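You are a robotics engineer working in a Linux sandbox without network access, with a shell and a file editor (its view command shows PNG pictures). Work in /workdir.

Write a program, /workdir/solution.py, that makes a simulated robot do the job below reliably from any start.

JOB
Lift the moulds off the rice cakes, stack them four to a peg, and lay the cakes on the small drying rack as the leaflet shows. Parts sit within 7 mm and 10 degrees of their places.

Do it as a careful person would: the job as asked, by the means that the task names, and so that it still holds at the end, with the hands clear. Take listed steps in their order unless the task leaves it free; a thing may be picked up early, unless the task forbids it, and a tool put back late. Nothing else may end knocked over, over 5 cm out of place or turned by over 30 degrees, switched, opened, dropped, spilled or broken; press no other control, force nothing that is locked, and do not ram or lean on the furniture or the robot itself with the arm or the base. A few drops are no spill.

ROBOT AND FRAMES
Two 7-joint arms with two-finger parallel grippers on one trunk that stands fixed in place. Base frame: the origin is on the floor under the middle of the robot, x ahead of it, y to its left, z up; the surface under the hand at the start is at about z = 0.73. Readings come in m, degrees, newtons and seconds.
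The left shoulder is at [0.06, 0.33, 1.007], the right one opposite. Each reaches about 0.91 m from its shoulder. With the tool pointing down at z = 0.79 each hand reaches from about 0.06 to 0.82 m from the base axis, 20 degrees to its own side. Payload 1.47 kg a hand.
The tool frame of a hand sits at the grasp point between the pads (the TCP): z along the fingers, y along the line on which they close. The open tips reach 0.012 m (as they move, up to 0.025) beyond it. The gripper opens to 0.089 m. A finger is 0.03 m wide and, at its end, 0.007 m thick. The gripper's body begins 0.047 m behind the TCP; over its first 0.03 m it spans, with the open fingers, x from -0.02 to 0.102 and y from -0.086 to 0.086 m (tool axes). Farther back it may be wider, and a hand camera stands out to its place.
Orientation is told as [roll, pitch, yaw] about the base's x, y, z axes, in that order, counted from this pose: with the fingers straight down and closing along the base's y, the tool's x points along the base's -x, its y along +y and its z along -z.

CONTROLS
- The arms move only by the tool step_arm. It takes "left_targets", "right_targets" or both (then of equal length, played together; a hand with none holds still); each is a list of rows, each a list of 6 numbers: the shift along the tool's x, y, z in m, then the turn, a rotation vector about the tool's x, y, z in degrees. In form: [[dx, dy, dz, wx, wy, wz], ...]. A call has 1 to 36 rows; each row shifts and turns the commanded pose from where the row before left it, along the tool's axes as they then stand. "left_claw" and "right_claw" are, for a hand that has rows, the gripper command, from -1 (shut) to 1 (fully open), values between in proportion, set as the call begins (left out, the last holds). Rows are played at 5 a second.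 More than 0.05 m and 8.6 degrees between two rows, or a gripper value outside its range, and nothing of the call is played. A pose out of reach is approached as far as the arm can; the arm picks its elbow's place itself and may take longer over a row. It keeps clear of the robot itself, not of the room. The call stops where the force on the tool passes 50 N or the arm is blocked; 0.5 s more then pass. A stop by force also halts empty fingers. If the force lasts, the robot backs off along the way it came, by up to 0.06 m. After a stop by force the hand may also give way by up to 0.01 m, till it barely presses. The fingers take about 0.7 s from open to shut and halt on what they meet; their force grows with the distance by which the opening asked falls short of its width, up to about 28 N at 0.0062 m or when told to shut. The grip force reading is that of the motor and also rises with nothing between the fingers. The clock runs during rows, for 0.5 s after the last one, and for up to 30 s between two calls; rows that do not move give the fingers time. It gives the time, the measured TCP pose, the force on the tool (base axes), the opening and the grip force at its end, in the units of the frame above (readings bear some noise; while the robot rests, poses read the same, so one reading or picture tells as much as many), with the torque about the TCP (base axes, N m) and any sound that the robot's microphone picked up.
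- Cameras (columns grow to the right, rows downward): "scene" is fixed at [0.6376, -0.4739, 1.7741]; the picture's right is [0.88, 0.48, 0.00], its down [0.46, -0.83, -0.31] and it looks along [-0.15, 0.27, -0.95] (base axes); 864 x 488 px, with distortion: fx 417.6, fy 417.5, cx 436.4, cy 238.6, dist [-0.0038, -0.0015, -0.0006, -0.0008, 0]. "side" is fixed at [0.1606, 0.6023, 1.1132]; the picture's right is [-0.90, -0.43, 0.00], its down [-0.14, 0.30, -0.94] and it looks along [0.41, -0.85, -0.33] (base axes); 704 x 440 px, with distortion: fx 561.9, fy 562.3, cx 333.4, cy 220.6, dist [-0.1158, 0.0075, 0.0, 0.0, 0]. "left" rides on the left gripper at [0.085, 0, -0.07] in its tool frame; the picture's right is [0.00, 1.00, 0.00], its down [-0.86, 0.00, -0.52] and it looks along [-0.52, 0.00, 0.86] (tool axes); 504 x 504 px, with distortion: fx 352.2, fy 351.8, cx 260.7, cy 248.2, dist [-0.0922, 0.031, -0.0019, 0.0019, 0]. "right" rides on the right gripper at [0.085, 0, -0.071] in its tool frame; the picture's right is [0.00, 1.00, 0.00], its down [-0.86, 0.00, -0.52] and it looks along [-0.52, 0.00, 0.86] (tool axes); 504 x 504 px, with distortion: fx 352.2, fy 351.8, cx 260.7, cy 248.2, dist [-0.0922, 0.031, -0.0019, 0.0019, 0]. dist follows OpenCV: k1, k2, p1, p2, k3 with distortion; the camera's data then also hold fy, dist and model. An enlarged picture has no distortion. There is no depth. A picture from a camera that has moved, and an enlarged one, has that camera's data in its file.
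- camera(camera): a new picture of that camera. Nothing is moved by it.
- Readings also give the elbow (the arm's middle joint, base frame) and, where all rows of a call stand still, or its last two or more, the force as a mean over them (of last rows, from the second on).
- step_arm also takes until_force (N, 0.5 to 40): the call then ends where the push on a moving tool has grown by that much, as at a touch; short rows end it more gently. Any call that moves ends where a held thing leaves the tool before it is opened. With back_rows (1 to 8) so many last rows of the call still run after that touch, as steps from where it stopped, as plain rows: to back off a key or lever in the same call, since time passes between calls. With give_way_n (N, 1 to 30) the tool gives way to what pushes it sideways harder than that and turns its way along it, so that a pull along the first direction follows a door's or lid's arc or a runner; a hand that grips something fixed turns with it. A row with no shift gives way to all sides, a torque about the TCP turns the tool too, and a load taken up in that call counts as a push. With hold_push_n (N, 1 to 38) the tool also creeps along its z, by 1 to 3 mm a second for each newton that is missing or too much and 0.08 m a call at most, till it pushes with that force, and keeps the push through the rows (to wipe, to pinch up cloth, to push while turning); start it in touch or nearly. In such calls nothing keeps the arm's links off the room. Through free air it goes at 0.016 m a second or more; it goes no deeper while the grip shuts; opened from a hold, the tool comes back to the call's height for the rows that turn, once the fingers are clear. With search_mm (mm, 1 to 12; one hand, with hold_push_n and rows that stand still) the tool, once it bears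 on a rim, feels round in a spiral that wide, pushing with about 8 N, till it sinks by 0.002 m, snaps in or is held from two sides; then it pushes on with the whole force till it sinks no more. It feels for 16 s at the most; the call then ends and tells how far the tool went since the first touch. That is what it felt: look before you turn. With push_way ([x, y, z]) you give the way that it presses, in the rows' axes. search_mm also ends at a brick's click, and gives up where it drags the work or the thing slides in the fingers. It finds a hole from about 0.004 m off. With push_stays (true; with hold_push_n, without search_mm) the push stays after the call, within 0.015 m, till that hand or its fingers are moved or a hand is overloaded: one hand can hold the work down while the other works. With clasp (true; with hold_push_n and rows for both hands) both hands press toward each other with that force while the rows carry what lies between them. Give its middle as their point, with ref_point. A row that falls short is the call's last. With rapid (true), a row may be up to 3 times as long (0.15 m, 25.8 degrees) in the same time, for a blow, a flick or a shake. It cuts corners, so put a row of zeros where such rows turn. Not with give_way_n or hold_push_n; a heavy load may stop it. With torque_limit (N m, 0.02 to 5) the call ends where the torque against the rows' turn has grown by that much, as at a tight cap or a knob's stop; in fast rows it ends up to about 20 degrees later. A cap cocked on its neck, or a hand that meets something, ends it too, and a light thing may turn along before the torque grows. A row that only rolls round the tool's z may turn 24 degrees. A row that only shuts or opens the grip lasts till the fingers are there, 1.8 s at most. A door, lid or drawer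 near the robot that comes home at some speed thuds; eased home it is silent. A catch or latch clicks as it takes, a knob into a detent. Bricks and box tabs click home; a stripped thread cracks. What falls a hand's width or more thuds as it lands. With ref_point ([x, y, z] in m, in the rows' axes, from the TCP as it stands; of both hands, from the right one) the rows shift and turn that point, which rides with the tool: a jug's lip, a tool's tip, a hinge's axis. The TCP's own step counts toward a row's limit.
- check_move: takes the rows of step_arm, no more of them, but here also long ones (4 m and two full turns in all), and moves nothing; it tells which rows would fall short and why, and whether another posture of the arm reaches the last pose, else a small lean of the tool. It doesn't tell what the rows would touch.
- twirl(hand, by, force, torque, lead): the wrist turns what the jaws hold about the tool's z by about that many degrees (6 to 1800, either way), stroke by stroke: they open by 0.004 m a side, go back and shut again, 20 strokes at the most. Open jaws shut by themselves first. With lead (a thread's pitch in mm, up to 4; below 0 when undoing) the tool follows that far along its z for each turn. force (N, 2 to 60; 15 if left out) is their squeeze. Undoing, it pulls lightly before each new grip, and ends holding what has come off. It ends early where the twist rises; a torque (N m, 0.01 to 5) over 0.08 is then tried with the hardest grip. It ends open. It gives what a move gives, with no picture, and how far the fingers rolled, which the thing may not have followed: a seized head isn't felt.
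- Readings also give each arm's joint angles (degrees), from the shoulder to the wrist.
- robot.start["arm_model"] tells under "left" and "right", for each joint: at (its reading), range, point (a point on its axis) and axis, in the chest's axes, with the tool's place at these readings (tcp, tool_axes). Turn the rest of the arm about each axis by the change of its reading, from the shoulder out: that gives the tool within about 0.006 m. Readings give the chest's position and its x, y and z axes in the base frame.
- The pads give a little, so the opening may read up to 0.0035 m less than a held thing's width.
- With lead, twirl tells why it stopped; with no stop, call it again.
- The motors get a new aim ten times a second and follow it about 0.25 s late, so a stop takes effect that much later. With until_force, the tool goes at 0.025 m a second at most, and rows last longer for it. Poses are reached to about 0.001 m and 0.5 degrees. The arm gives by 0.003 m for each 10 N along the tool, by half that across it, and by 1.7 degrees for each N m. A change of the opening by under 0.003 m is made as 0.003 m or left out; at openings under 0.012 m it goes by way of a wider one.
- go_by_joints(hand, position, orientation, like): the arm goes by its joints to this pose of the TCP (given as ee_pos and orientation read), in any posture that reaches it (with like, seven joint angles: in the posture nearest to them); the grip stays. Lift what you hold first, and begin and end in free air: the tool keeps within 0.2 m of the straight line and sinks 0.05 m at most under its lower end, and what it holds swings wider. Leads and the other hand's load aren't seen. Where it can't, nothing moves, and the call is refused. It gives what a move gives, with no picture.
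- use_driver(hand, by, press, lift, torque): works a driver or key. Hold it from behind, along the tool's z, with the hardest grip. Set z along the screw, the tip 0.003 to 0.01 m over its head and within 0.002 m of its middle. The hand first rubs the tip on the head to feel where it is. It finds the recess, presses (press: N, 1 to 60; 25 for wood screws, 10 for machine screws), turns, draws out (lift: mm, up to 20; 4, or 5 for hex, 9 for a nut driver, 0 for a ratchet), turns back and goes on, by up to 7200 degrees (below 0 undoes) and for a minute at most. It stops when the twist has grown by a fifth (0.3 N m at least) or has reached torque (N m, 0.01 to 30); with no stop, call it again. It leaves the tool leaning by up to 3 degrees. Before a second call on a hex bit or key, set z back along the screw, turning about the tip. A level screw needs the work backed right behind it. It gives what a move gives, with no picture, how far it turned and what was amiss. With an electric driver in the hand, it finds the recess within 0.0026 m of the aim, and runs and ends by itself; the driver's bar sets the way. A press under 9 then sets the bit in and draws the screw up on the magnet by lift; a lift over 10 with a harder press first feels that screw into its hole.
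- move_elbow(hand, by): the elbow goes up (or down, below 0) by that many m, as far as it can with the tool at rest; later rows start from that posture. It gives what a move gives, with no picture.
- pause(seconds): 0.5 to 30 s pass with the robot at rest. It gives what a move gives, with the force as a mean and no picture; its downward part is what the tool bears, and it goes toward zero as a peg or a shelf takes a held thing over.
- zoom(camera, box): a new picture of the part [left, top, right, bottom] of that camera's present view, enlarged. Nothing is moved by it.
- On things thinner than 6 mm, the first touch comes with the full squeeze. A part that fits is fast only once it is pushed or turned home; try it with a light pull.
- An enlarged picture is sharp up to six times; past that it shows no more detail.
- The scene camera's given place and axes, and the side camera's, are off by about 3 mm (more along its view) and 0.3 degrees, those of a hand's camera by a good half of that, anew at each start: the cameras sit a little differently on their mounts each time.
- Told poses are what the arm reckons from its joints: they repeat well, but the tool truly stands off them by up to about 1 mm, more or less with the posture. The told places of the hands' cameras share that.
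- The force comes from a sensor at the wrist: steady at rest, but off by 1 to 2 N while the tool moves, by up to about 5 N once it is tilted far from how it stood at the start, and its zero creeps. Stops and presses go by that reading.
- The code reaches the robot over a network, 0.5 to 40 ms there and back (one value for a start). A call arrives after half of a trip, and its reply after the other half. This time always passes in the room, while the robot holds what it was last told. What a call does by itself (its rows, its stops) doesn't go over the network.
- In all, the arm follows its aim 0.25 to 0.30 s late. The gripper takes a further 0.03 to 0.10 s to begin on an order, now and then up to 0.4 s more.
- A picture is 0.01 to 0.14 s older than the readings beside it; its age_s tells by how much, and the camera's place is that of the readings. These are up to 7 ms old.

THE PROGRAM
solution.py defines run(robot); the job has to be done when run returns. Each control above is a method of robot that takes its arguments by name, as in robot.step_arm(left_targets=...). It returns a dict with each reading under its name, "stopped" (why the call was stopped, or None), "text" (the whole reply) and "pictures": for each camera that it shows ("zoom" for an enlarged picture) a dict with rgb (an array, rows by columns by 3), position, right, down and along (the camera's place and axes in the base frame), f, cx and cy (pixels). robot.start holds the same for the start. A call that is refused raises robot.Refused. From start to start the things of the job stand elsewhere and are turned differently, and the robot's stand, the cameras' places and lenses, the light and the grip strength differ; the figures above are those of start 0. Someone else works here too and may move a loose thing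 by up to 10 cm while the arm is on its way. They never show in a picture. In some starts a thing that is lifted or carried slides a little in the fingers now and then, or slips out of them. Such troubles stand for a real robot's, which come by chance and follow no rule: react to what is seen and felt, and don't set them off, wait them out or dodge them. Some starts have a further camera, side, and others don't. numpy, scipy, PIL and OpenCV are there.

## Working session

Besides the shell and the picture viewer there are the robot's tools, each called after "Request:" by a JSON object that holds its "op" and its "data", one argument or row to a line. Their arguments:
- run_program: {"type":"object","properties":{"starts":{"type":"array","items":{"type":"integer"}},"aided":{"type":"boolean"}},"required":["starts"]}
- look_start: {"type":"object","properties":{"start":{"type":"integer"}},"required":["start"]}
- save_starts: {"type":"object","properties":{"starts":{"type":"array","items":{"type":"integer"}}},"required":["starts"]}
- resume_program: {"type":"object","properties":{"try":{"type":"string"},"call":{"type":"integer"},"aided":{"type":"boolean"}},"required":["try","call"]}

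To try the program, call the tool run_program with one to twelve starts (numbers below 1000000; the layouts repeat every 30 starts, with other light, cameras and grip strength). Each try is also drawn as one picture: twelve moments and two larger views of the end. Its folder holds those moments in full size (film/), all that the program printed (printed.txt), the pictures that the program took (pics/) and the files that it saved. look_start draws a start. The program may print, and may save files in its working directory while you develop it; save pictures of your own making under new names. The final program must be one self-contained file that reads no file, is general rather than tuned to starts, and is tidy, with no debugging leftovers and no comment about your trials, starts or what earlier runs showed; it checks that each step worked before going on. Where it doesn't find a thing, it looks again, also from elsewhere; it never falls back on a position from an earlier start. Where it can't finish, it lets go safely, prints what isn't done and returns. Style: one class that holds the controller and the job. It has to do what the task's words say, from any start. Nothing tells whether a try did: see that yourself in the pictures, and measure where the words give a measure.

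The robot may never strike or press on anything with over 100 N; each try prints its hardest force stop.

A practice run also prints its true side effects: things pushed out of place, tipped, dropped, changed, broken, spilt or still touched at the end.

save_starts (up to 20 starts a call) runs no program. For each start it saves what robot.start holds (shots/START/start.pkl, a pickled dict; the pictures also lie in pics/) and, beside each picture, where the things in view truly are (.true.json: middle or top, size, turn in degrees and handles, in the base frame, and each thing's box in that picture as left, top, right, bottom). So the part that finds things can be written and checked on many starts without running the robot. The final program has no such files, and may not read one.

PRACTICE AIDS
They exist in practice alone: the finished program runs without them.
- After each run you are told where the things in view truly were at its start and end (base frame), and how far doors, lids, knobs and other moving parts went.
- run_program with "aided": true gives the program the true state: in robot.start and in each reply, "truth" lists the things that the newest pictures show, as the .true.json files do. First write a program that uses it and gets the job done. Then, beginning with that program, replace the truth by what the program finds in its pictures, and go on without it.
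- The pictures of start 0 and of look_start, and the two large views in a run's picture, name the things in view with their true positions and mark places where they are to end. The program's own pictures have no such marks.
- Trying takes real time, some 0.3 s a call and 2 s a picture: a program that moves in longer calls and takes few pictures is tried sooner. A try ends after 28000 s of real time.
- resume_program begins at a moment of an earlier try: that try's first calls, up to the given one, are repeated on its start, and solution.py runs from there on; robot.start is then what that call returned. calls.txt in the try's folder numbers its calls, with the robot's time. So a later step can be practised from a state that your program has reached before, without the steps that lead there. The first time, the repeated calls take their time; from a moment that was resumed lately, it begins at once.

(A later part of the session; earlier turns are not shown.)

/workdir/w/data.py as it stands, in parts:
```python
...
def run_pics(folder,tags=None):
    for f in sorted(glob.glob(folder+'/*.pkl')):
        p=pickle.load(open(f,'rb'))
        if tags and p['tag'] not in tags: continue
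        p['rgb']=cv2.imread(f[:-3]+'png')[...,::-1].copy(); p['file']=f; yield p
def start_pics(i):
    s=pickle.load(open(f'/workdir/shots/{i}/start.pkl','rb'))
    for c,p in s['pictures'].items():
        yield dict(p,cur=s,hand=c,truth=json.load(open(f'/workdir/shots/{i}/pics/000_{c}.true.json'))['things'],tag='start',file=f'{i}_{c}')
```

View /workdir/w/a.png

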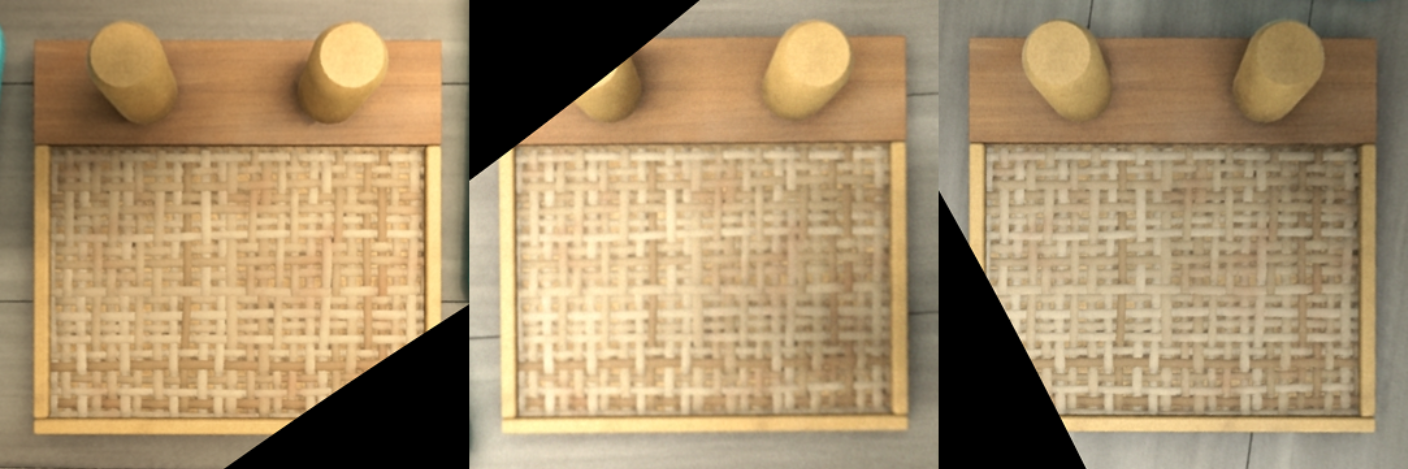

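```bash
cd /workdir; ls; ls w runs; cat w/proto.py
```

```text
pics
runs
shots
solution.py
start0
w
runs:
003_start0
004_start0
005_start1
006_start0
007_start0
008_start0
008_start2
008_start7
009_start0
009_start2
009_start7
010_start0
010_start1
010_start3
010_start4
010_start5
010_start7

w:
a.png
b.png
c.png
col.py
data.py
dims.py
exp_grip.py
exp_grip2.py
fake.py
geo.py
layouts.py
leaf.png
leaf_c.png
leaf_s.png
leafgeo.py
m0.png
m1.png
m2.png
m3.png
m4.png
mm.py
mont.py
proto.py
stitch.py
xlib.py
import time, pickle
from types import SimpleNamespace as Record
import cv2
import numpy as np
from scipy.optimize import linear_sum_assignment
from scipy.spatial.transform import Rotation

np.set_printoptions(precision=4, suppress=True, linewidth=200)

class Job:
    RACK_HALF = np.array([0.155, 0.150])
    MAT_MIDDLE, MAT_HALF = np.array([0.0, -0.034]), np.array([0.143, 0.104])
    MAT_TOP, FRAME_TOP, PEG_TOP = 0.014, 0.018, 0.092
    PEGS = np.array([[-0.070, 0.110], [0.070, 0.110]])
    PEG_RADIUS = 0.0245
    ROWS = {"black": 0.0345, "pink": -0.0345, "white": -0.104}
    COLUMNS = (-0.1045, -0.035, 0.035, 0.1045)
    TRAY_HALF, TRAY_CORNER, TRAY_FLOOR, TRAY_RIM = np.array([0.154, 0.111]), 0.035, 0.003, 0.028
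    MOULD_RADIUS, MOULD_HEIGHT = 0.02925, 0.015
    CAKE_RADIUS, CAKE_HEIGHT = 0.025, 0.018
    YAWS = np.arange(30.0, 331.0, 7.5)
    TILTS = np.array([0.0, 8.0, -8.0, 15.0, -15.0])
    CARRY = 0.130
    JAWS = {"mould": (0.071, 0.054, 0.0585, 0.066), "cake": (0.064, 0.045, 0.045, 0.056)}

    def __init__(self, robot):
        self.robot, self.reading = robot, robot.start
        self.table = 0.73
        self.arms = [self.new_arm(n) for n in ("left", "right")]

    def new_arm(self, name):
        model = self.reading["arm_model"][name]
        joints = np.array(model["point"])
        flange = np.array(model["tcp"]) - joints[4]
        along = flange @ np.array(model["tool_axes"])[:, 2]
        arm = Record(name=name, shoulder=joints[0] + self.reading["chest position"],
                     stretch=np.linalg.norm(joints[3] - joints[0]) + np.linalg.norm(joints[4] - joints[3]),
                     hand_length=along, wrist_offset=np.sqrt(flange @ flange - along ** 2))
        place, _ = self.measured(arm)
        yaw = self.bearing(arm, place) + 180 + model["axis"][6][2] * model["at"][6]
        arm.pose = np.r_[place, yaw, 0.0]
        self.resync(arm)
        return arm

    def read(self, arm, what): return self.reading[f"{arm.name}_{what}"]

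    def measured(self, arm):
        turn = Rotation.from_euler("xyz", self.read(arm, "orientation"), degrees=True)
        return np.array(self.read(arm, "ee_pos")), turn.as_matrix() * [-1, 1, -1]

    def resync(self, arm):
        place, arm.axes = self.measured(arm)
        _, tilt, yaw = self.read(arm, "orientation")
        arm.pose = np.r_[place, yaw + 360 * round((arm.pose[3] - yaw) / 360), tilt]

    @staticmethod
    def bearing(arm, place):
        return np.degrees(np.arctan2(place[..., 1] - arm.shoulder[1], place[..., 0] - arm.shoulder[0]))

    @staticmethod
    def tool_axes(pose):
        angles = np.asarray(pose)[..., [4, 3]]
        turn = Rotation.from_euler("yz", angles.reshape(-1, 2), degrees=True)
        return turn.as_matrix().reshape(angles.shape[:-1] + (3, 3)) * [-1, 1, -1]

    @staticmethod
    def tip(width): return 0.0255 - 2.97 * (width - 0.0227) ** 2

    def move(self, arm, *goals, width=None, guard=None):
        poses, start = [], arm.pose
        for goal in goals:
            way = goal - start
            if guard:
                shares = np.ones(int(np.linalg.norm(way[:3]) / 0.005) + 1)
            else:
                need = max(np.linalg.norm(way[:3]) / 0.04, np.hypot(*way[3:]) / 8)
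                shares = np.r_[0.4, np.ones(int(max(need, 0.2) + 0.2)), 0.4]
            poses += list(start + np.outer(np.cumsum(shares) / shares.sum(), way))
            start = goal
        poses.append(start)
        options = {} if guard is None else {"until_force": guard}
        if width is not None: options[f"{arm.name}_claw"] = float(np.clip(width / 0.0445 - 1, -1, 1))
        t=time.time()
        for first in range(0, len(poses), 36):
            rows = []
            for pose in poses[first:first + 36]:
                axes = self.tool_axes(pose)
                turn = Rotation.from_matrix(arm.axes.T @ axes).as_rotvec(degrees=True)
                rows.append(np.r_[(pose[:3] - arm.pose[:3]) @ arm.axes, turn].round(7).tolist())
                arm.pose, arm.axes = pose, axes
            self.reading = self.robot.step_arm(**{f"{arm.name}_targets": rows}, **options)
            place, axes = self.measured(arm)
            off = np.degrees(Rotation.from_matrix(axes.T @ arm.axes).magnitude())
            err = (place - arm.pose[:3])*1000
            r=self.reading
            print(f"  mv {arm.name[0]} t={r['clock']} rt={time.time()-t:.1f} n={len(rows)} {arm.pose} err {err.round(1)} {off:.1f} F{self.read(arm,'wrist_force')} w{self.read(arm,'grip_width')} g{self.read(arm,'grasp_force')} J{self.read(arm,'joint angles')} el{self.read(arm,'elbow')} rel{arm.pose[3]-self.bearing(arm,arm.pose):.0f}", r['stopped'] or '', [(k,r[k]) for k in r if not k.startswith(('left_','right_','chest','stopped')) and 'allow' not in k and k not in('text','clock','pictures','truth')] or '')
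            if self.reading["stopped"] or np.linalg.norm(place - arm.pose[:3]) > 0.003 or off > 1.5:
                self.resync(arm)
                return False
        return True

    def set_jaws(self, arm, width): return self.move(arm, width=width)

    def hand_points(self, width):
        half, tip = width / 2, self.tip(width)
        pad = [(x, half + y, tip - z) for x in (-0.015, -0.0075, 0, 0.0075, 0.015) for y in (0, 0.007) for z in (0, 0.012, 0.025, 0.04)]
        back = [(x, half + 0.0135, tip - z) for x in (-0.009, 0, 0.009) for z in (0.008, 0.02, 0.035)]
        link = [(x, half + 0.02 + 0.028 * s, tip - 0.045 - 0.033 * s) for x in (-0.012, 0.012) for s in (0, 0.33, 0.67, 1)]
        palm = [(x, y, -0.047) for x in (-0.02, 0.005, 0.03) for y in (0, 0.018, 0.036, 0.052)]
        camera = [(x, 0.016, z) for x, z in ((0.07, -0.078), (0.09, -0.065), (0.11, -0.09), (-0.055, -0.08))]
        side = np.array(pad + back + link + palm + camera)
        return np.vstack([side, side * [1, -1, 1]])

    @staticmethod
    def to_local(frame, points):
        c, s = np.cos(frame[2]), np.sin(frame[2])
        return (points[..., :2] - frame[:2]) @ np.array([[c, -s], [s, c]])

    @staticmethod
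    def to_base(frame, points):
        c, s = np.cos(frame[2]), np.sin(frame[2])
        return np.asarray(points) @ np.array([[c, s], [-s, c]]) + frame[:2]

    @staticmethod
    def outside(points, half, corner=0.0):
        beyond = np.abs(points) - half + corner
        return np.linalg.norm(np.maximum(beyond, 0), axis=-1) + np.minimum(beyond.max(-1), 0) - corner

    def clearance(self, points, spare):
        height = points[..., 2] - self.table
        gaps = []
        for tray in self.trays:
            edge = self.outside(self.to_local(tray, points), self.TRAY_HALF, self.TRAY_CORNER)
            wall = 0.009 + 0.019 * np.clip((self.TRAY_RIM - height) / (self.TRAY_RIM - self.TRAY_FLOOR), 0, 1)
            gaps.append(np.maximum(height - self.TRAY_RIM, np.maximum(edge, -edge - wall)))
        local = self.to_local(self.rack, points)
        frame = np.maximum(self.outside(local, self.RACK_HALF), -self.outside(local - self.MAT_MIDDLE, self.MAT_HALF))
        gaps.append(np.maximum(height - self.FRAME_TOP, frame))
        posts = [(peg, self.MOULD_RADIUS, self.PEG_TOP) for peg in self.to_base(self.rack, self.PEGS)]
        posts += [(p.place, self.MOULD_RADIUS if p.kind == "mould" else self.CAKE_RADIUS, p.base + self.CAKE_HEIGHT) for p in self.parts]
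        for middle, radius, top in posts:
            if min(np.linalg.norm(middle - s) for s in spare) > 0.012:
                gaps.append(np.maximum(height - top, np.linalg.norm(points[..., :2] - middle, axis=-1) - radius))
        return np.min(gaps, axis=(0, -1))

    def headroom(self, points):
        lean = 0.45 * (points[..., 2] - self.table)
        gaps = []
        for frame, half in [(self.rack, self.RACK_HALF)] + [(t, self.TRAY_HALF) for t in self.trays]:
            ahead = np.array([np.cos(frame[2]), -np.sin(frame[2])])
            axis = np.argmax(np.abs(ahead))
            local = self.to_local(frame, points)
            gaps.append((np.abs(local[..., 1 - axis]) - half[1 - axis], half[axis] + lean - local[..., axis] * np.sign(ahead[axis])))
        aside, far = np.array(gaps).swapaxes(0, 1)
        far = np.take_along_axis(far, aside.argmin(0)[None], 0)[0]
        wall = points[..., 1] - min(t[1] for t in self.trays) + self.TRAY_HALF[1] + 0.03
        return np.minimum(far, wall).min(-1)

    def slack(self, arm, poses):
        down = self.tool_axes(poses)[..., 2]
        wrist = poses[..., :3] - arm.hand_length * down - arm.shoulder
        along = (wrist * down).sum(-1)
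        across = np.linalg.norm(wrist - along[..., None] * down, axis=-1) - arm.wrist_offset
        return arm.stretch - np.hypot(along, across)

    def grip_pose(self, place, base, yaw, tilt, width):
        lean, tip = np.radians(tilt), self.tip(width)
        back = (tip - 0.006) * np.sin(lean)
        return np.stack(np.broadcast_arrays(place[0] + back * np.cos(np.radians(yaw)), place[1] + back * np.sin(np.radians(yaw)),
                        self.table + base + 0.0025 + tip * np.cos(lean) + 0.015 * np.abs(np.sin(lean)), yaw, tilt), -1)

    def stances(self, arm, place, base, opening, held, spare):
        poses = self.grip_pose(place, base, self.bearing(arm, place) + self.YAWS[None], self.TILTS[:, None], held)
        hand = np.vstack([self.hand_points(opening), self.hand_points(held)[::3]])
        points = poses[..., None, :3] + hand @ self.tool_axes(poses).swapaxes(-1, -2)
        room, head = self.clearance(points, spare), self.headroom(points)
        slack = self.slack(arm, self.raised(poses))
        cost = (np.maximum(1 - room / 0.009, 0) ** 2 * 20 + np.maximum(1 - head / 0.02, 0) ** 2 * 5 + np.maximum(1 - slack / 0.05, 0) ** 2 * 5
                + np.maximum(np.abs(self.YAWS - 180) / 30 - 4, 0) ** 2 * 3 + (self.TILTS[:, None] / 15) ** 2 + (self.TILTS[:, None] < 0) * 0.5)
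        return poses, np.where((room > 0.001) & (head > 0) & (slack > 0.01), cost, np.inf), room

    def raised(self, pose):
        pose = np.array(pose); pose[..., 2] = self.table + self.CARRY; return pose

    def route(self, arm, pick, put):
        first = pick[1] + np.abs(pick[0][..., 3] - arm.pose[3]) / 120
        cost = first[:, :, None] + put[1][:, None, :] + np.abs(pick[0][:, :, None, 3] - put[0][:, None, :, 3]) / 60
        t, i, j = np.unravel_index(cost.argmin(), cost.shape)
        return Record(arm=arm, cost=cost[t, i, j], pick=pick[0][t, i], put=put[0][t, j], rooms=(pick[2][t,i],put[2][t,j]))

    def plan(self, parts, places, base, due):
        opening, _, held, loose = self.JAWS["mould" if parts[0].kind == "mould" else "cake"]
        routes = []
        for arm in self.arms:
            picks = [self.stances(arm, p.place, p.base, opening, held, [p.place]) for p in parts]
            puts = [self.stances(arm, q, base, loose, held, [q]) for q in places]
            routes.append([[self.route(arm, a, b) for b in puts] for a in picks])
        cost = np.minimum([[[r.cost + (r.arm is not self.active) * 0.7 for r in row] for row in table] for table in routes], 100)
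        pairs = zip(*linear_sum_assignment(cost.min(0)))
        i, j = min(((i, j) for i, j in pairs if due[j]), key=lambda ij: cost.min(0)[ij])
        route = routes[cost[:, i, j].argmin()][i][j]
        route.part, route.index = parts[i], j
        return route

    def park(self, arm):
        tray = self.trays[self.arms.index(arm)]
        place = np.array([0.33, tray[1] + 0.30, 1.0]) if arm.name == "left" else np.array([min(tray[0] - 0.12, 0.4), tray[1], 1.0])
        yaw = self.bearing(arm, place)
        return self.move(arm, np.r_[place, np.clip(arm.pose[3], yaw + 50, yaw + 310), 0])

class Proto(Job):
    def pic(self, arm, tag, camera=None):
        r = self.robot.camera(camera=camera or arm.name)
        p = r['pictures'][camera or arm.name]
        self.n += 1
        p = dict(p, truth=r['truth'], cur={k: v for k, v in self.reading.items() if k not in ('pictures','arm_model')}, hand=arm.name, tag=tag, note=self.note)
        rgb = p.pop('rgb'); cv2.imwrite(f'{self.n:03d}_{tag}.png', rgb[..., ::-1]); pickle.dump(p, open(f'{self.n:03d}_{tag}.pkl', 'wb'))
        moved = False
        for t in r['truth']:
            if 'rack' in t['name']:
                new = np.r_[t['centre'][:2], np.radians(t['yaw'])]
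                if np.abs(new - self.rack).max() > 1e-4: print('RACK MOVED', self.rack, new, tag); moved = True
                self.rack = new
        self.truth = r['truth']
        return moved

    def run(self, count):
        self.n = 0; self.note = None
        th = self.reading['truth']; th = list({(t['name'], tuple(t['centre'])): t for t in th}.values())
        rack = [t for t in th if 'rack' in t['name']][0]; self.rack = np.r_[rack['centre'][:2], np.radians(rack['yaw'])]
        cakes = [(t['name'].split()[0], np.array(t['centre'][:2])) for t in th if 'cake' in t['name']]
        rings = [np.array(t['centre'][:2]) for t in th if 'mould' in t['name']]
        R = [(k, p) for k, p in cakes if p[1] < self.rack[1]]
        pk = [p for k, p in R if k == 'pink'][0]; bl = [p for k, p in R if k == 'black'][0]
        ws = sorted([p for k, p in R if k == 'white'], key=lambda p: p[0])
        ex = ((ws[1] - pk) + (bl - ws[0])) / 2; ex *= 0.086 / np.linalg.norm(ex)
        cakes += [('black', ws[1] + ex), ('pink', bl + ex)]; rings += [bl, ws[1] + ex, bl + ex]
        self.parts = [Record(kind=k, place=p, base=0.003) for k, p in cakes + [('mould', p) for p in rings]]
        self.trays = []
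        for s in (1, -1):
            P = np.array([p for k, p in cakes if s * (p[1] - self.rack[1]) > 0]); v = np.linalg.svd(P - P.mean(0))[2][0]; v *= np.sign(v[0])
            self.trays.append(np.r_[P.mean(0), np.arctan2(v[1], v[0])])
        print(self.trays, [vars(a) for a in self.arms])
        self.active = None
        for arm, tray in zip(self.arms, self.trays):
            for rel in (60, 170, 280):
                yaw = self.bearing(arm, tray) + rel; d = np.array([np.cos(np.radians(yaw)), np.sin(np.radians(yaw))])
                self.move(arm, np.r_[tray[:2] + 0.04 * d, 0.95, yaw, 12 if rel==170 else 0], width=0.089); self.pic(arm, 'tray')
            self.park(arm)
        self.active = arm = self.arms[1]
        yaw = self.bearing(arm, self.rack) + 200; d = np.array([np.cos(np.radians(yaw)), np.sin(np.radians(yaw))])
        self.move(arm, np.r_[self.rack[:2] + 0.06 * d, 1.03, yaw, 15]); self.pic(arm, 'rack')
        stack = [0, 0]; todo = {k: list(range(4)) for k in self.ROWS}; done = []
        for k in range(count):
            rings = [p for p in self.parts if p.kind == 'mould']
            t=time.time()
            if rings:
                pegs = [i for i in (0, 1) for _ in range(4 - stack[i])]
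                r = self.plan(rings, [self.to_base(self.rack, self.PEGS[i]) for i in pegs], self.FRAME_TOP+0.012, [stack[i] == min(stack) for i in pegs])
                peg = pegs[r.index]; local = self.PEGS[peg]; base = self.FRAME_TOP + 0.015 * stack[peg]; jaws = self.JAWS['mould']
            else:
                kind = [k for k in self.ROWS if any(p.kind == k and p.base < 0.01 for p in self.parts)][0]
                r = self.plan([p for p in self.parts if p.kind == kind and p.base < 0.01], [self.to_base(self.rack, [self.COLUMNS[i], self.ROWS[kind]]) for i in todo[kind]], self.MAT_TOP, [True] * 4)
                col = todo[kind][r.index]; local = np.array([self.COLUMNS[col], self.ROWS[kind]]); base = self.MAT_TOP + 0.0005; jaws = self.JAWS['cake']
            print('PLAN', r.part, r.arm.name, round(r.cost, 2), r.pick, r.put, np.round(r.rooms,4), round(time.time()-t,2))
            if not np.isfinite(r.cost): self.parts = [p for p in self.parts if p is not r.part]; continue
            arm = r.arm; self.note = dict(kind=r.part.kind, src=r.part.place, local=local, base=base, stack=list(stack))
            if arm is not self.active: self.park(self.active); self.active = arm
            self.move(arm, self.raised(r.pick), width=jaws[0]); self.pic(arm, 'hover')
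            self.move(arm, r.pick, guard=3); self.set_jaws(arm, jaws[1]); self.pic(arm, 'grip')
            self.parts = [p for p in self.parts if p is not r.part]
            put = lambda: self.grip_pose(self.to_base(self.rack, local), base, *r.put[3:], jaws[2])
            ok = self.move(arm, self.raised(r.pick), self.raised(put()))
            if not ok and self.reading['stopped']:
                print('SLIP?', self.reading['text']); self.robot.pause(seconds=1); self.pic(arm, 'lost'); print(self.truth)
                self.move(arm, self.raised(arm.pose) + [0, 0, 0.08, 0, 0], width=0.089); self.pic(arm, 'lost2'); self.pic(arm,'lost3','scene'); continue
            while self.pic(arm, 'carry'): self.move(arm, self.raised(put()))
            self.move(arm, put(), guard=4); self.pic(arm, 'low')
            self.set_jaws(arm, jaws[3]); self.move(arm, self.raised(arm.pose)); self.pic(arm, 'after')
            for t in self.truth:
                l = self.to_local(self.rack, np.array(t['centre']))
                if np.linalg.norm(l - local) < 0.02: print('   RESULT', t['name'], (l - local) * 1000, t['foot_top_z'], t['tilt'])
            if rings: stack[peg] += 1
            else: todo[kind].remove(col); self.parts.append(Record(kind=kind, place=self.to_base(self.rack, local), base=self.MAT_TOP))
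        if arm is self.arms[0]: self.park(arm)
        arm = self.arms[1]
        yaw = self.bearing(arm, self.rack) + 200; d = np.array([np.cos(np.radians(yaw)), np.sin(np.radians(yaw))])
        self.move(arm, np.r_[self.rack[:2] + 0.06 * d, 1.03, yaw, 15], width=0.089); self.pic(arm, 'rack')
        self.park(arm)

def run(robot):
    Proto(robot).run(20)
```

```bash
cd /workdir; cat w/data.py w/geo.py w/fake.py w/layouts.py w/mm.py; ls runs/008_start0 | head -30; ls runs/008_start0/pics | head
```

```text
import pickle,glob,json,cv2,numpy as np
def run_pics(folder,tags=None):
    for f in sorted(glob.glob(folder+'/*.pkl')):
        p=pickle.load(open(f,'rb'))
        if tags and p['tag'] not in tags: continue
        p['rgb']=cv2.imread(f[:-3]+'png')[...,::-1].copy(); p['file']=f; yield p
def start_pics(i):
    s=pickle.load(open(f'/workdir/shots/{i}/start.pkl','rb'))
    for c,p in s['pictures'].items():
        yield dict(p,cur=s,hand=c,truth=json.load(open(f'/workdir/shots/{i}/pics/000_{c}.true.json'))['things'],tag='start',file=f'{i}_{c}')
import pickle,numpy as np,cv2
def L(f): return pickle.load(open(f,'rb'))
def proj(p,P):
    d=np.asarray(P,float)-p['position']; z=d@p['along']; x=d@p['right']/z; y=d@p['down']/z
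    k=p.get('dist',None)
    if k is not None:
        r2=x*x+y*y; a=1+k[0]*r2+k[1]*r2*r2
        x,y=x*a+2*k[2]*x*y+k[3]*(r2+2*x*x), y*a+k[2]*(r2+2*y*y)+2*k[3]*x*y
    return np.stack([p['cx']+p['f']*x,p['cy']+p.get('fy',p['f'])*y],-1)
def ray(p,u,v):
    K=np.array([[p['f'],0,p['cx']],[0,p.get('fy',p['f']),p['cy']],[0,0,1]])
    x=cv2.undistortPoints(np.array([[[u,v]]],float),K,np.array(p.get('dist',np.zeros(5)),float))[0,0]
    d=p['right']*x[0]+p['down']*x[1]+p['along'];return p['position'],d/np.linalg.norm(d)
def tri(*rs):
    A=sum(np.eye(3)-np.outer(d,d) for o,d in rs);b=sum((np.eye(3)-np.outer(d,d))@o for o,d in rs);return np.linalg.solve(A,b)
def onz(p,u,v,z):
    o,d=ray(p,u,v); return o+d*(z-o[2])/d[2]
def ortho(p,c,yaw,z,half,res):
    a=np.radians(yaw); ex=np.array([np.cos(a),np.sin(a)]); ey=np.array([-ex[1],ex[0]])
    g=np.arange(-half,half+res/2,res); X,Y=np.meshgrid(g,-g)
    P=np.dstack([c[0]+X*ex[0]+Y*ey[0],c[1]+X*ex[1]+Y*ey[1],np.full_like(X,z)])
    uv=proj(p,P).astype(np.float32)
    return cv2.remap(p['rgb'],uv[...,0],uv[...,1],cv2.INTER_CUBIC)
def grid(im,half,res,step=0.05):
    im=im.copy()
    for t in np.arange(-round(half/step)*step,half+1e-9,step):
        k=int(round((t+half)/res))
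        if 0<=k<im.shape[0]:
            im[k,::4]=(255,255,0); im[::4,k]=(255,255,0)
    return im
import sys,pickle,json,numpy as np,io,contextlib
sys.path.insert(0,'/workdir/w')
import proto
from scipy.spatial.transform import Rotation as Rot
class P(proto.Proto):
    def pic(s,*a): s.truth=[]; return False
    def move(s,arm,*g,**k):
        if g: arm.pose=g[-1]
        return True
for i in map(int,sys.argv[1:]):
    st=pickle.load(open(f'shots/{i}/start.pkl','rb')); st['truth']=[t for c in st['pictures'] for t in json.load(open(f'shots/{i}/pics/000_{c}.true.json'))['things']]
    f=io.StringIO()
    with contextlib.redirect_stdout(f): P(proto.Record(start=st)).run(20)
    print(i); 
    for l in f.getvalue().split('\n'):
        if l.startswith('PLAN'): print(' '.join(l.replace('PLAN namespace(kind=','').replace('place=array','').split()))
import json,pickle,numpy as np
def truth(i):
    th={}
    for c in ('scene','left','right','side'):
        for t in json.load(open(f'/workdir/shots/{i}/pics/000_{c}.true.json'))['things']:
            th[(t['name'],tuple(t['centre']))]=t
    th=list(th.values())
    rack=[t for t in th if 'rack' in t['name']][0]
    ry=rack['centre'][1]
    cakes=[(t['name'].split()[0],np.array(t['centre'][:2])) for t in th if 'cake' in t['name']]
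    rings=[np.array(t['centre'][:2]) for t in th if 'mould' in t['name']]
    R=[(k,p) for k,p in cakes if p[1]<ry]
    pk=[p for k,p in R if k=='pink'][0]; bl=[p for k,p in R if k=='black'][0]
    ws=sorted([p for k,p in R if k=='white'],key=lambda p:p[0])
    ex=((ws[1]-pk)+(bl-ws[0]))/2; ex*=0.086/np.linalg.norm(ex)
    cakes+=[('black',ws[1]+ex),('pink',bl+ex)]; rings+=[bl,ws[1]+ex,bl+ex]
    return dict(rack=np.r_[rack['centre'][:2],np.radians(rack['yaw'])],cakes=cakes,rings=rings)
if __name__=='__main__':
    S={'L':np.array([.06,.33]),'R':np.array([.06,-.33])}
    for i in range(30):
        t=truth(i); x,y,a=t['rack']; M=np.array([[np.cos(a),-np.sin(a)],[np.sin(a),np.cos(a)]]); W=lambda u,v:np.array([x,y])+M@[u,v]
        def cost(p,q): return min((max(np.linalg.norm(p-s),np.linalg.norm(q-s)),h) for h,s in S.items())
        from scipy.optimize import linear_sum_assignment as lsa
        out=[]
        for name,src,dst in [('ring',t['rings'],[W(s*.0687,.109) for s in(-1,1)]*4)]+[(k,[p for c,p in t['cakes'] if c==k],[W(u,v) for u in(-.102,-.034,.034,.102)]) for k,v in(('black',.034),('pink',-.034),('white',-.102))]:
            C=np.array([[cost(p,q)[0] for q in dst] for p in src]); r,c=lsa(C**20)
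            out.append(f"{name} {C[r,c].max():.3f} {''.join(sorted(cost(src[a],dst[b])[1] for a,b in zip(r,c)))}")
        P=np.array([p for k,p in t['cakes']])
        print(i,np.round(t['rack'][:2],2),round(np.degrees(a)),out,'x',P[:,0].min().round(2),P[:,0].max().round(2),'y',P[:,1].min().round(2),P[:,1].max().round(2))
import sys,cv2,numpy as np
# usage: mm.py out cols scale files...
out,cols,sc=sys.argv[1],int(sys.argv[2]),float(sys.argv[3])
ims=[]
for f in sys.argv[4:]:
    m=cv2.imread(f); m=cv2.resize(m,None,fx=sc,fy=sc,interpolation=cv2.INTER_AREA if sc<1 else cv2.INTER_CUBIC); cv2.putText(m,f.split('/')[-1][:-4],(4,14),0,.5,(0,255,255),1); ims.append(m)
H=max(m.shape[0] for m in ims);W=max(m.shape[1] for m in ims)
o=np.zeros((H*((len(ims)+cols-1)//cols),W*cols,3),np.uint8)
for k,m in enumerate(ims): o[k//cols*H:k//cols*H+m.shape[0],k%cols*W:k%cols*W+m.shape[1]]=m
cv2.imwrite(out,o)
001_tray.pkl
001_tray.png
002_tray.pkl
002_tray.png
003_tray.pkl
003_tray.png
004_tray.pkl
004_tray.png
005_tray.pkl
005_tray.png
006_tray.pkl
006_tray.png
007_rack.pkl
007_rack.png
008_hover.pkl
008_hover.png
009_grip.pkl
009_grip.png
010_carry.pkl
010_carry.png
011_low.pkl
011_low.png
012_after.pkl
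012_after.png
013_hover.pkl
013_hover.png
014_grip.pkl
014_grip.png
015_carry.pkl
015_carry.png
000_left.json
000_left.png
000_right.json
000_right.png
000_scene.json
000_scene.png
000_side.json
000_side.png
002_left.json
002_left.png
```

```bash
cd /workdir; python w/mm.py w/a.png 4 0.8 runs/008_start0/00[1-9]_*.png runs/008_start0/01[0-2]_*.png; ls runs/008_start0/*.png | wc -l; ls runs/008_start0/*.png | tail -12
```

```text
109
runs/008_start0/098_hover.png
runs/008_start0/099_grip.png
runs/008_start0/100_carry.png
runs/008_start0/101_low.png
runs/008_start0/102_after.png
runs/008_start0/103_hover.png
runs/008_start0/104_grip.png
runs/008_start0/105_carry.png
runs/008_start0/106_low.png
runs/008_start0/107_after.png
runs/008_start0/108_rack.png
runs/008_start0/film.png
```

View /workdir/start0/pics/000_scene.png

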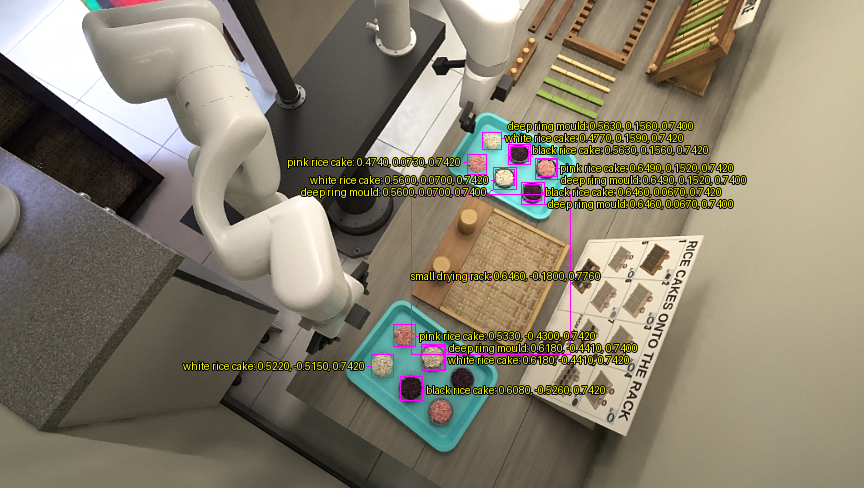

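View /workdir/w/a.png

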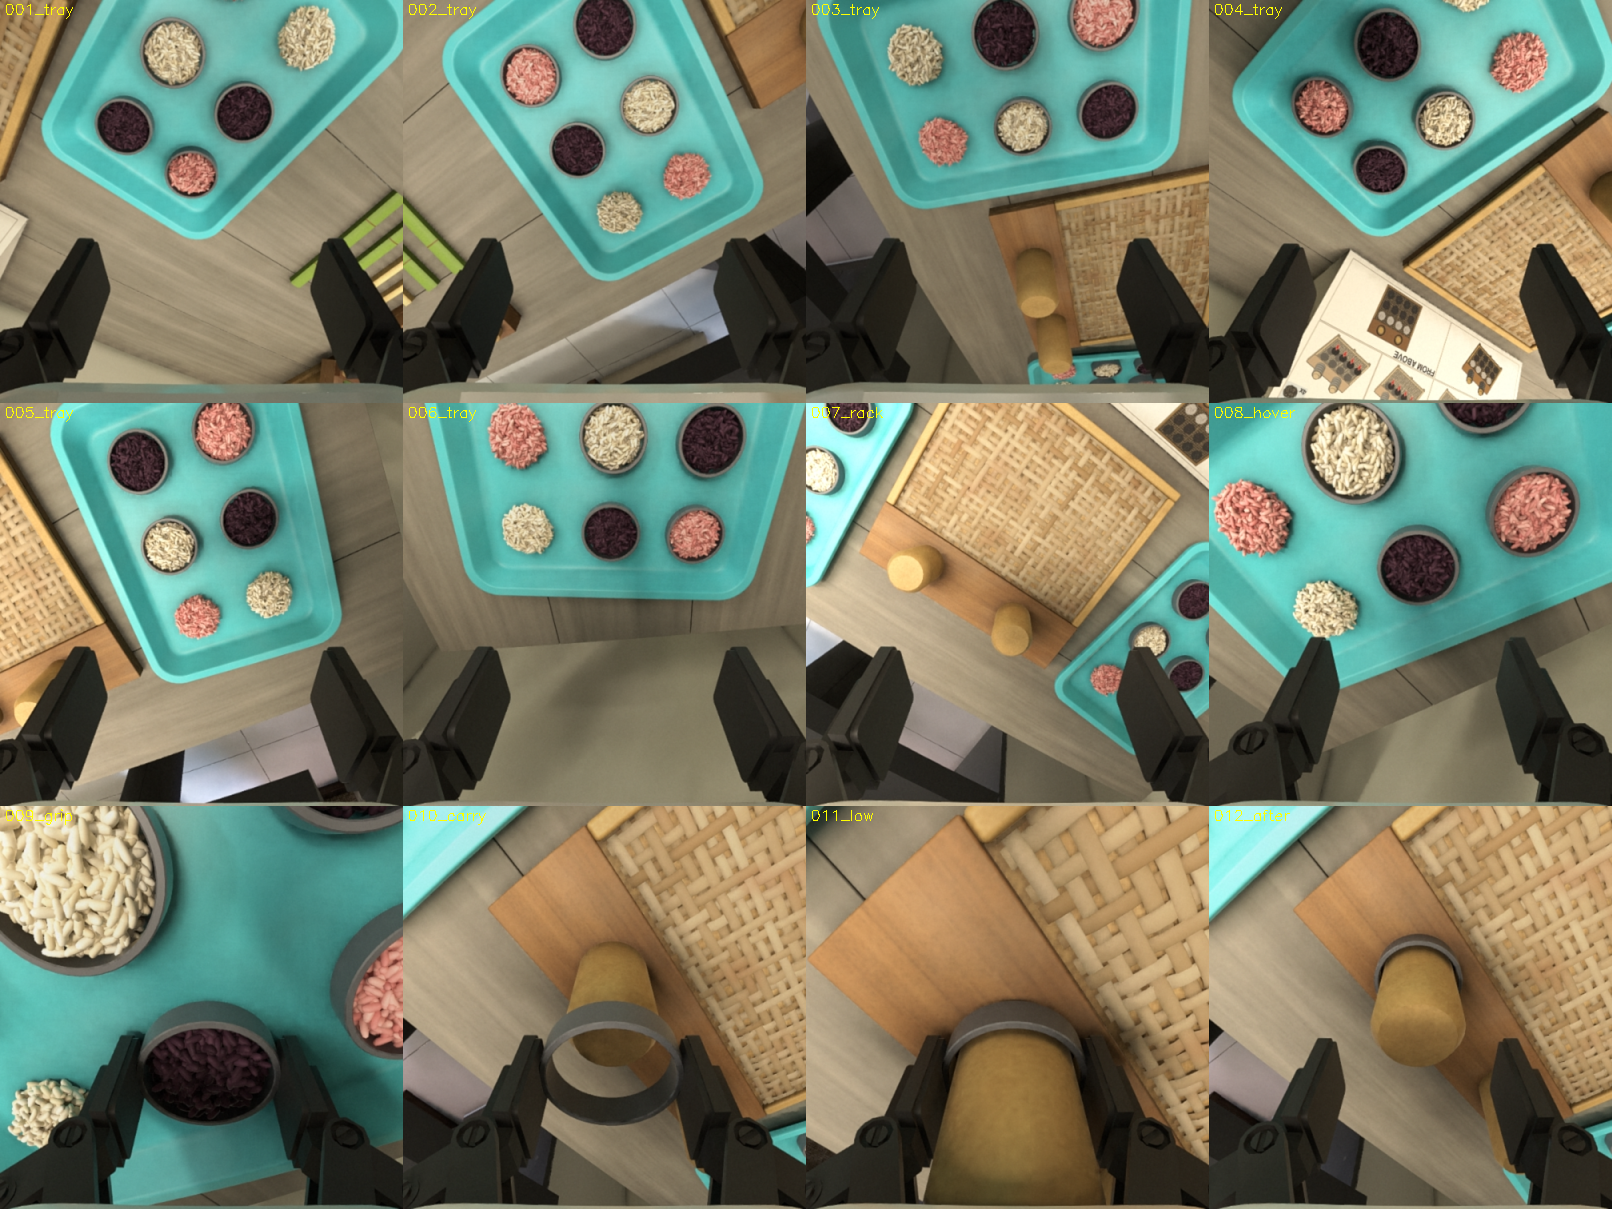

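```bash
cd /workdir; grep -h "RACK MOVED" runs/*/printed.txt | head; python - <<'E'
import sys; sys.path.insert(0,'w')
from data import *
p=next(run_pics('runs/008_start0',['hover']))
print({k:v for k,v in p.items() if k not in('rgb','truth','cur')}); print(p['truth'][0]); print([k for k in p['cur']])
for p in start_pics(3): print(p['hand'],[k for k in p if k not in('rgb','truth','cur')])
E
python w/mm.py w/a.png 6 0.55 $(ls runs/008_start2/0[5-9]*_{carry,low,after}.png | sed -n '1~2p' | head -12) $(ls runs/008_start7/0[0-4]*_{carry,low,after}.png | sed -n '1~2p' | head -12)
```

```text
{'position': array([ 0.6574, -0.4555,  0.9325]), 'right': array([ 0.8194, -0.5733, -0.0041]), 'down': array([-0.4897, -0.7036,  0.5149]), 'along': array([-0.2981, -0.4199, -0.8572]), 'f': 352.2, 'cx': 260.7, 'cy': 248.2, 'fy': 351.8, 'dist': array([-0.0922,  0.031 , -0.0019,  0.0019,  0.    ]), 'model': 'radial', 'age_s': 0.035, 'hand': 'right', 'tag': 'hover', 'note': {'kind': 'mould', 'src': array([ 0.608, -0.526]), 'local': array([0.07, 0.11]), 'base': 0.018, 'stack': [0, 0]}, 'file': 'runs/008_start0/008_hover.pkl'}
{'name': 'small drying rack', 'centre': [0.646, -0.18, 0.776], 'size': [0.31, 0.3, 0.092], 'yaw': 90.0, 'tilt': 0, 'foot_top_z': [0.73, 0.822]}
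['stopped', 'text', 'clock', 'left_ee_pos', 'left_orientation', 'left_wrist_force', 'left_torque', 'left_grip_width', 'left_grasp_force', 'left_joint angles', 'left_elbow', 'right_ee_pos', 'right_orientation', 'right_wrist_force', 'right_torque', 'right_grip_width', 'right_grasp_force', 'right_joint angles', 'right_elbow', "right joints allow a turn about the tool's z of", 'chest position', 'chest axes', 'truth']
scene ['position', 'right', 'down', 'along', 'f', 'cx', 'cy', 'fy', 'dist', 'model', 'age_s', 'hand', 'tag', 'file']
right ['position', 'right', 'down', 'along', 'f', 'cx', 'cy', 'fy', 'dist', 'model', 'age_s', 'hand', 'tag', 'file']
left ['position', 'right', 'down', 'along', 'f', 'cx', 'cy', 'fy', 'dist', 'model', 'age_s', 'hand', 'tag', 'file']
side ['position', 'right', 'down', 'along', 'f', 'cx', 'cy', 'fy', 'dist', 'model', 'age_s', 'hand', 'tag', 'file']
```

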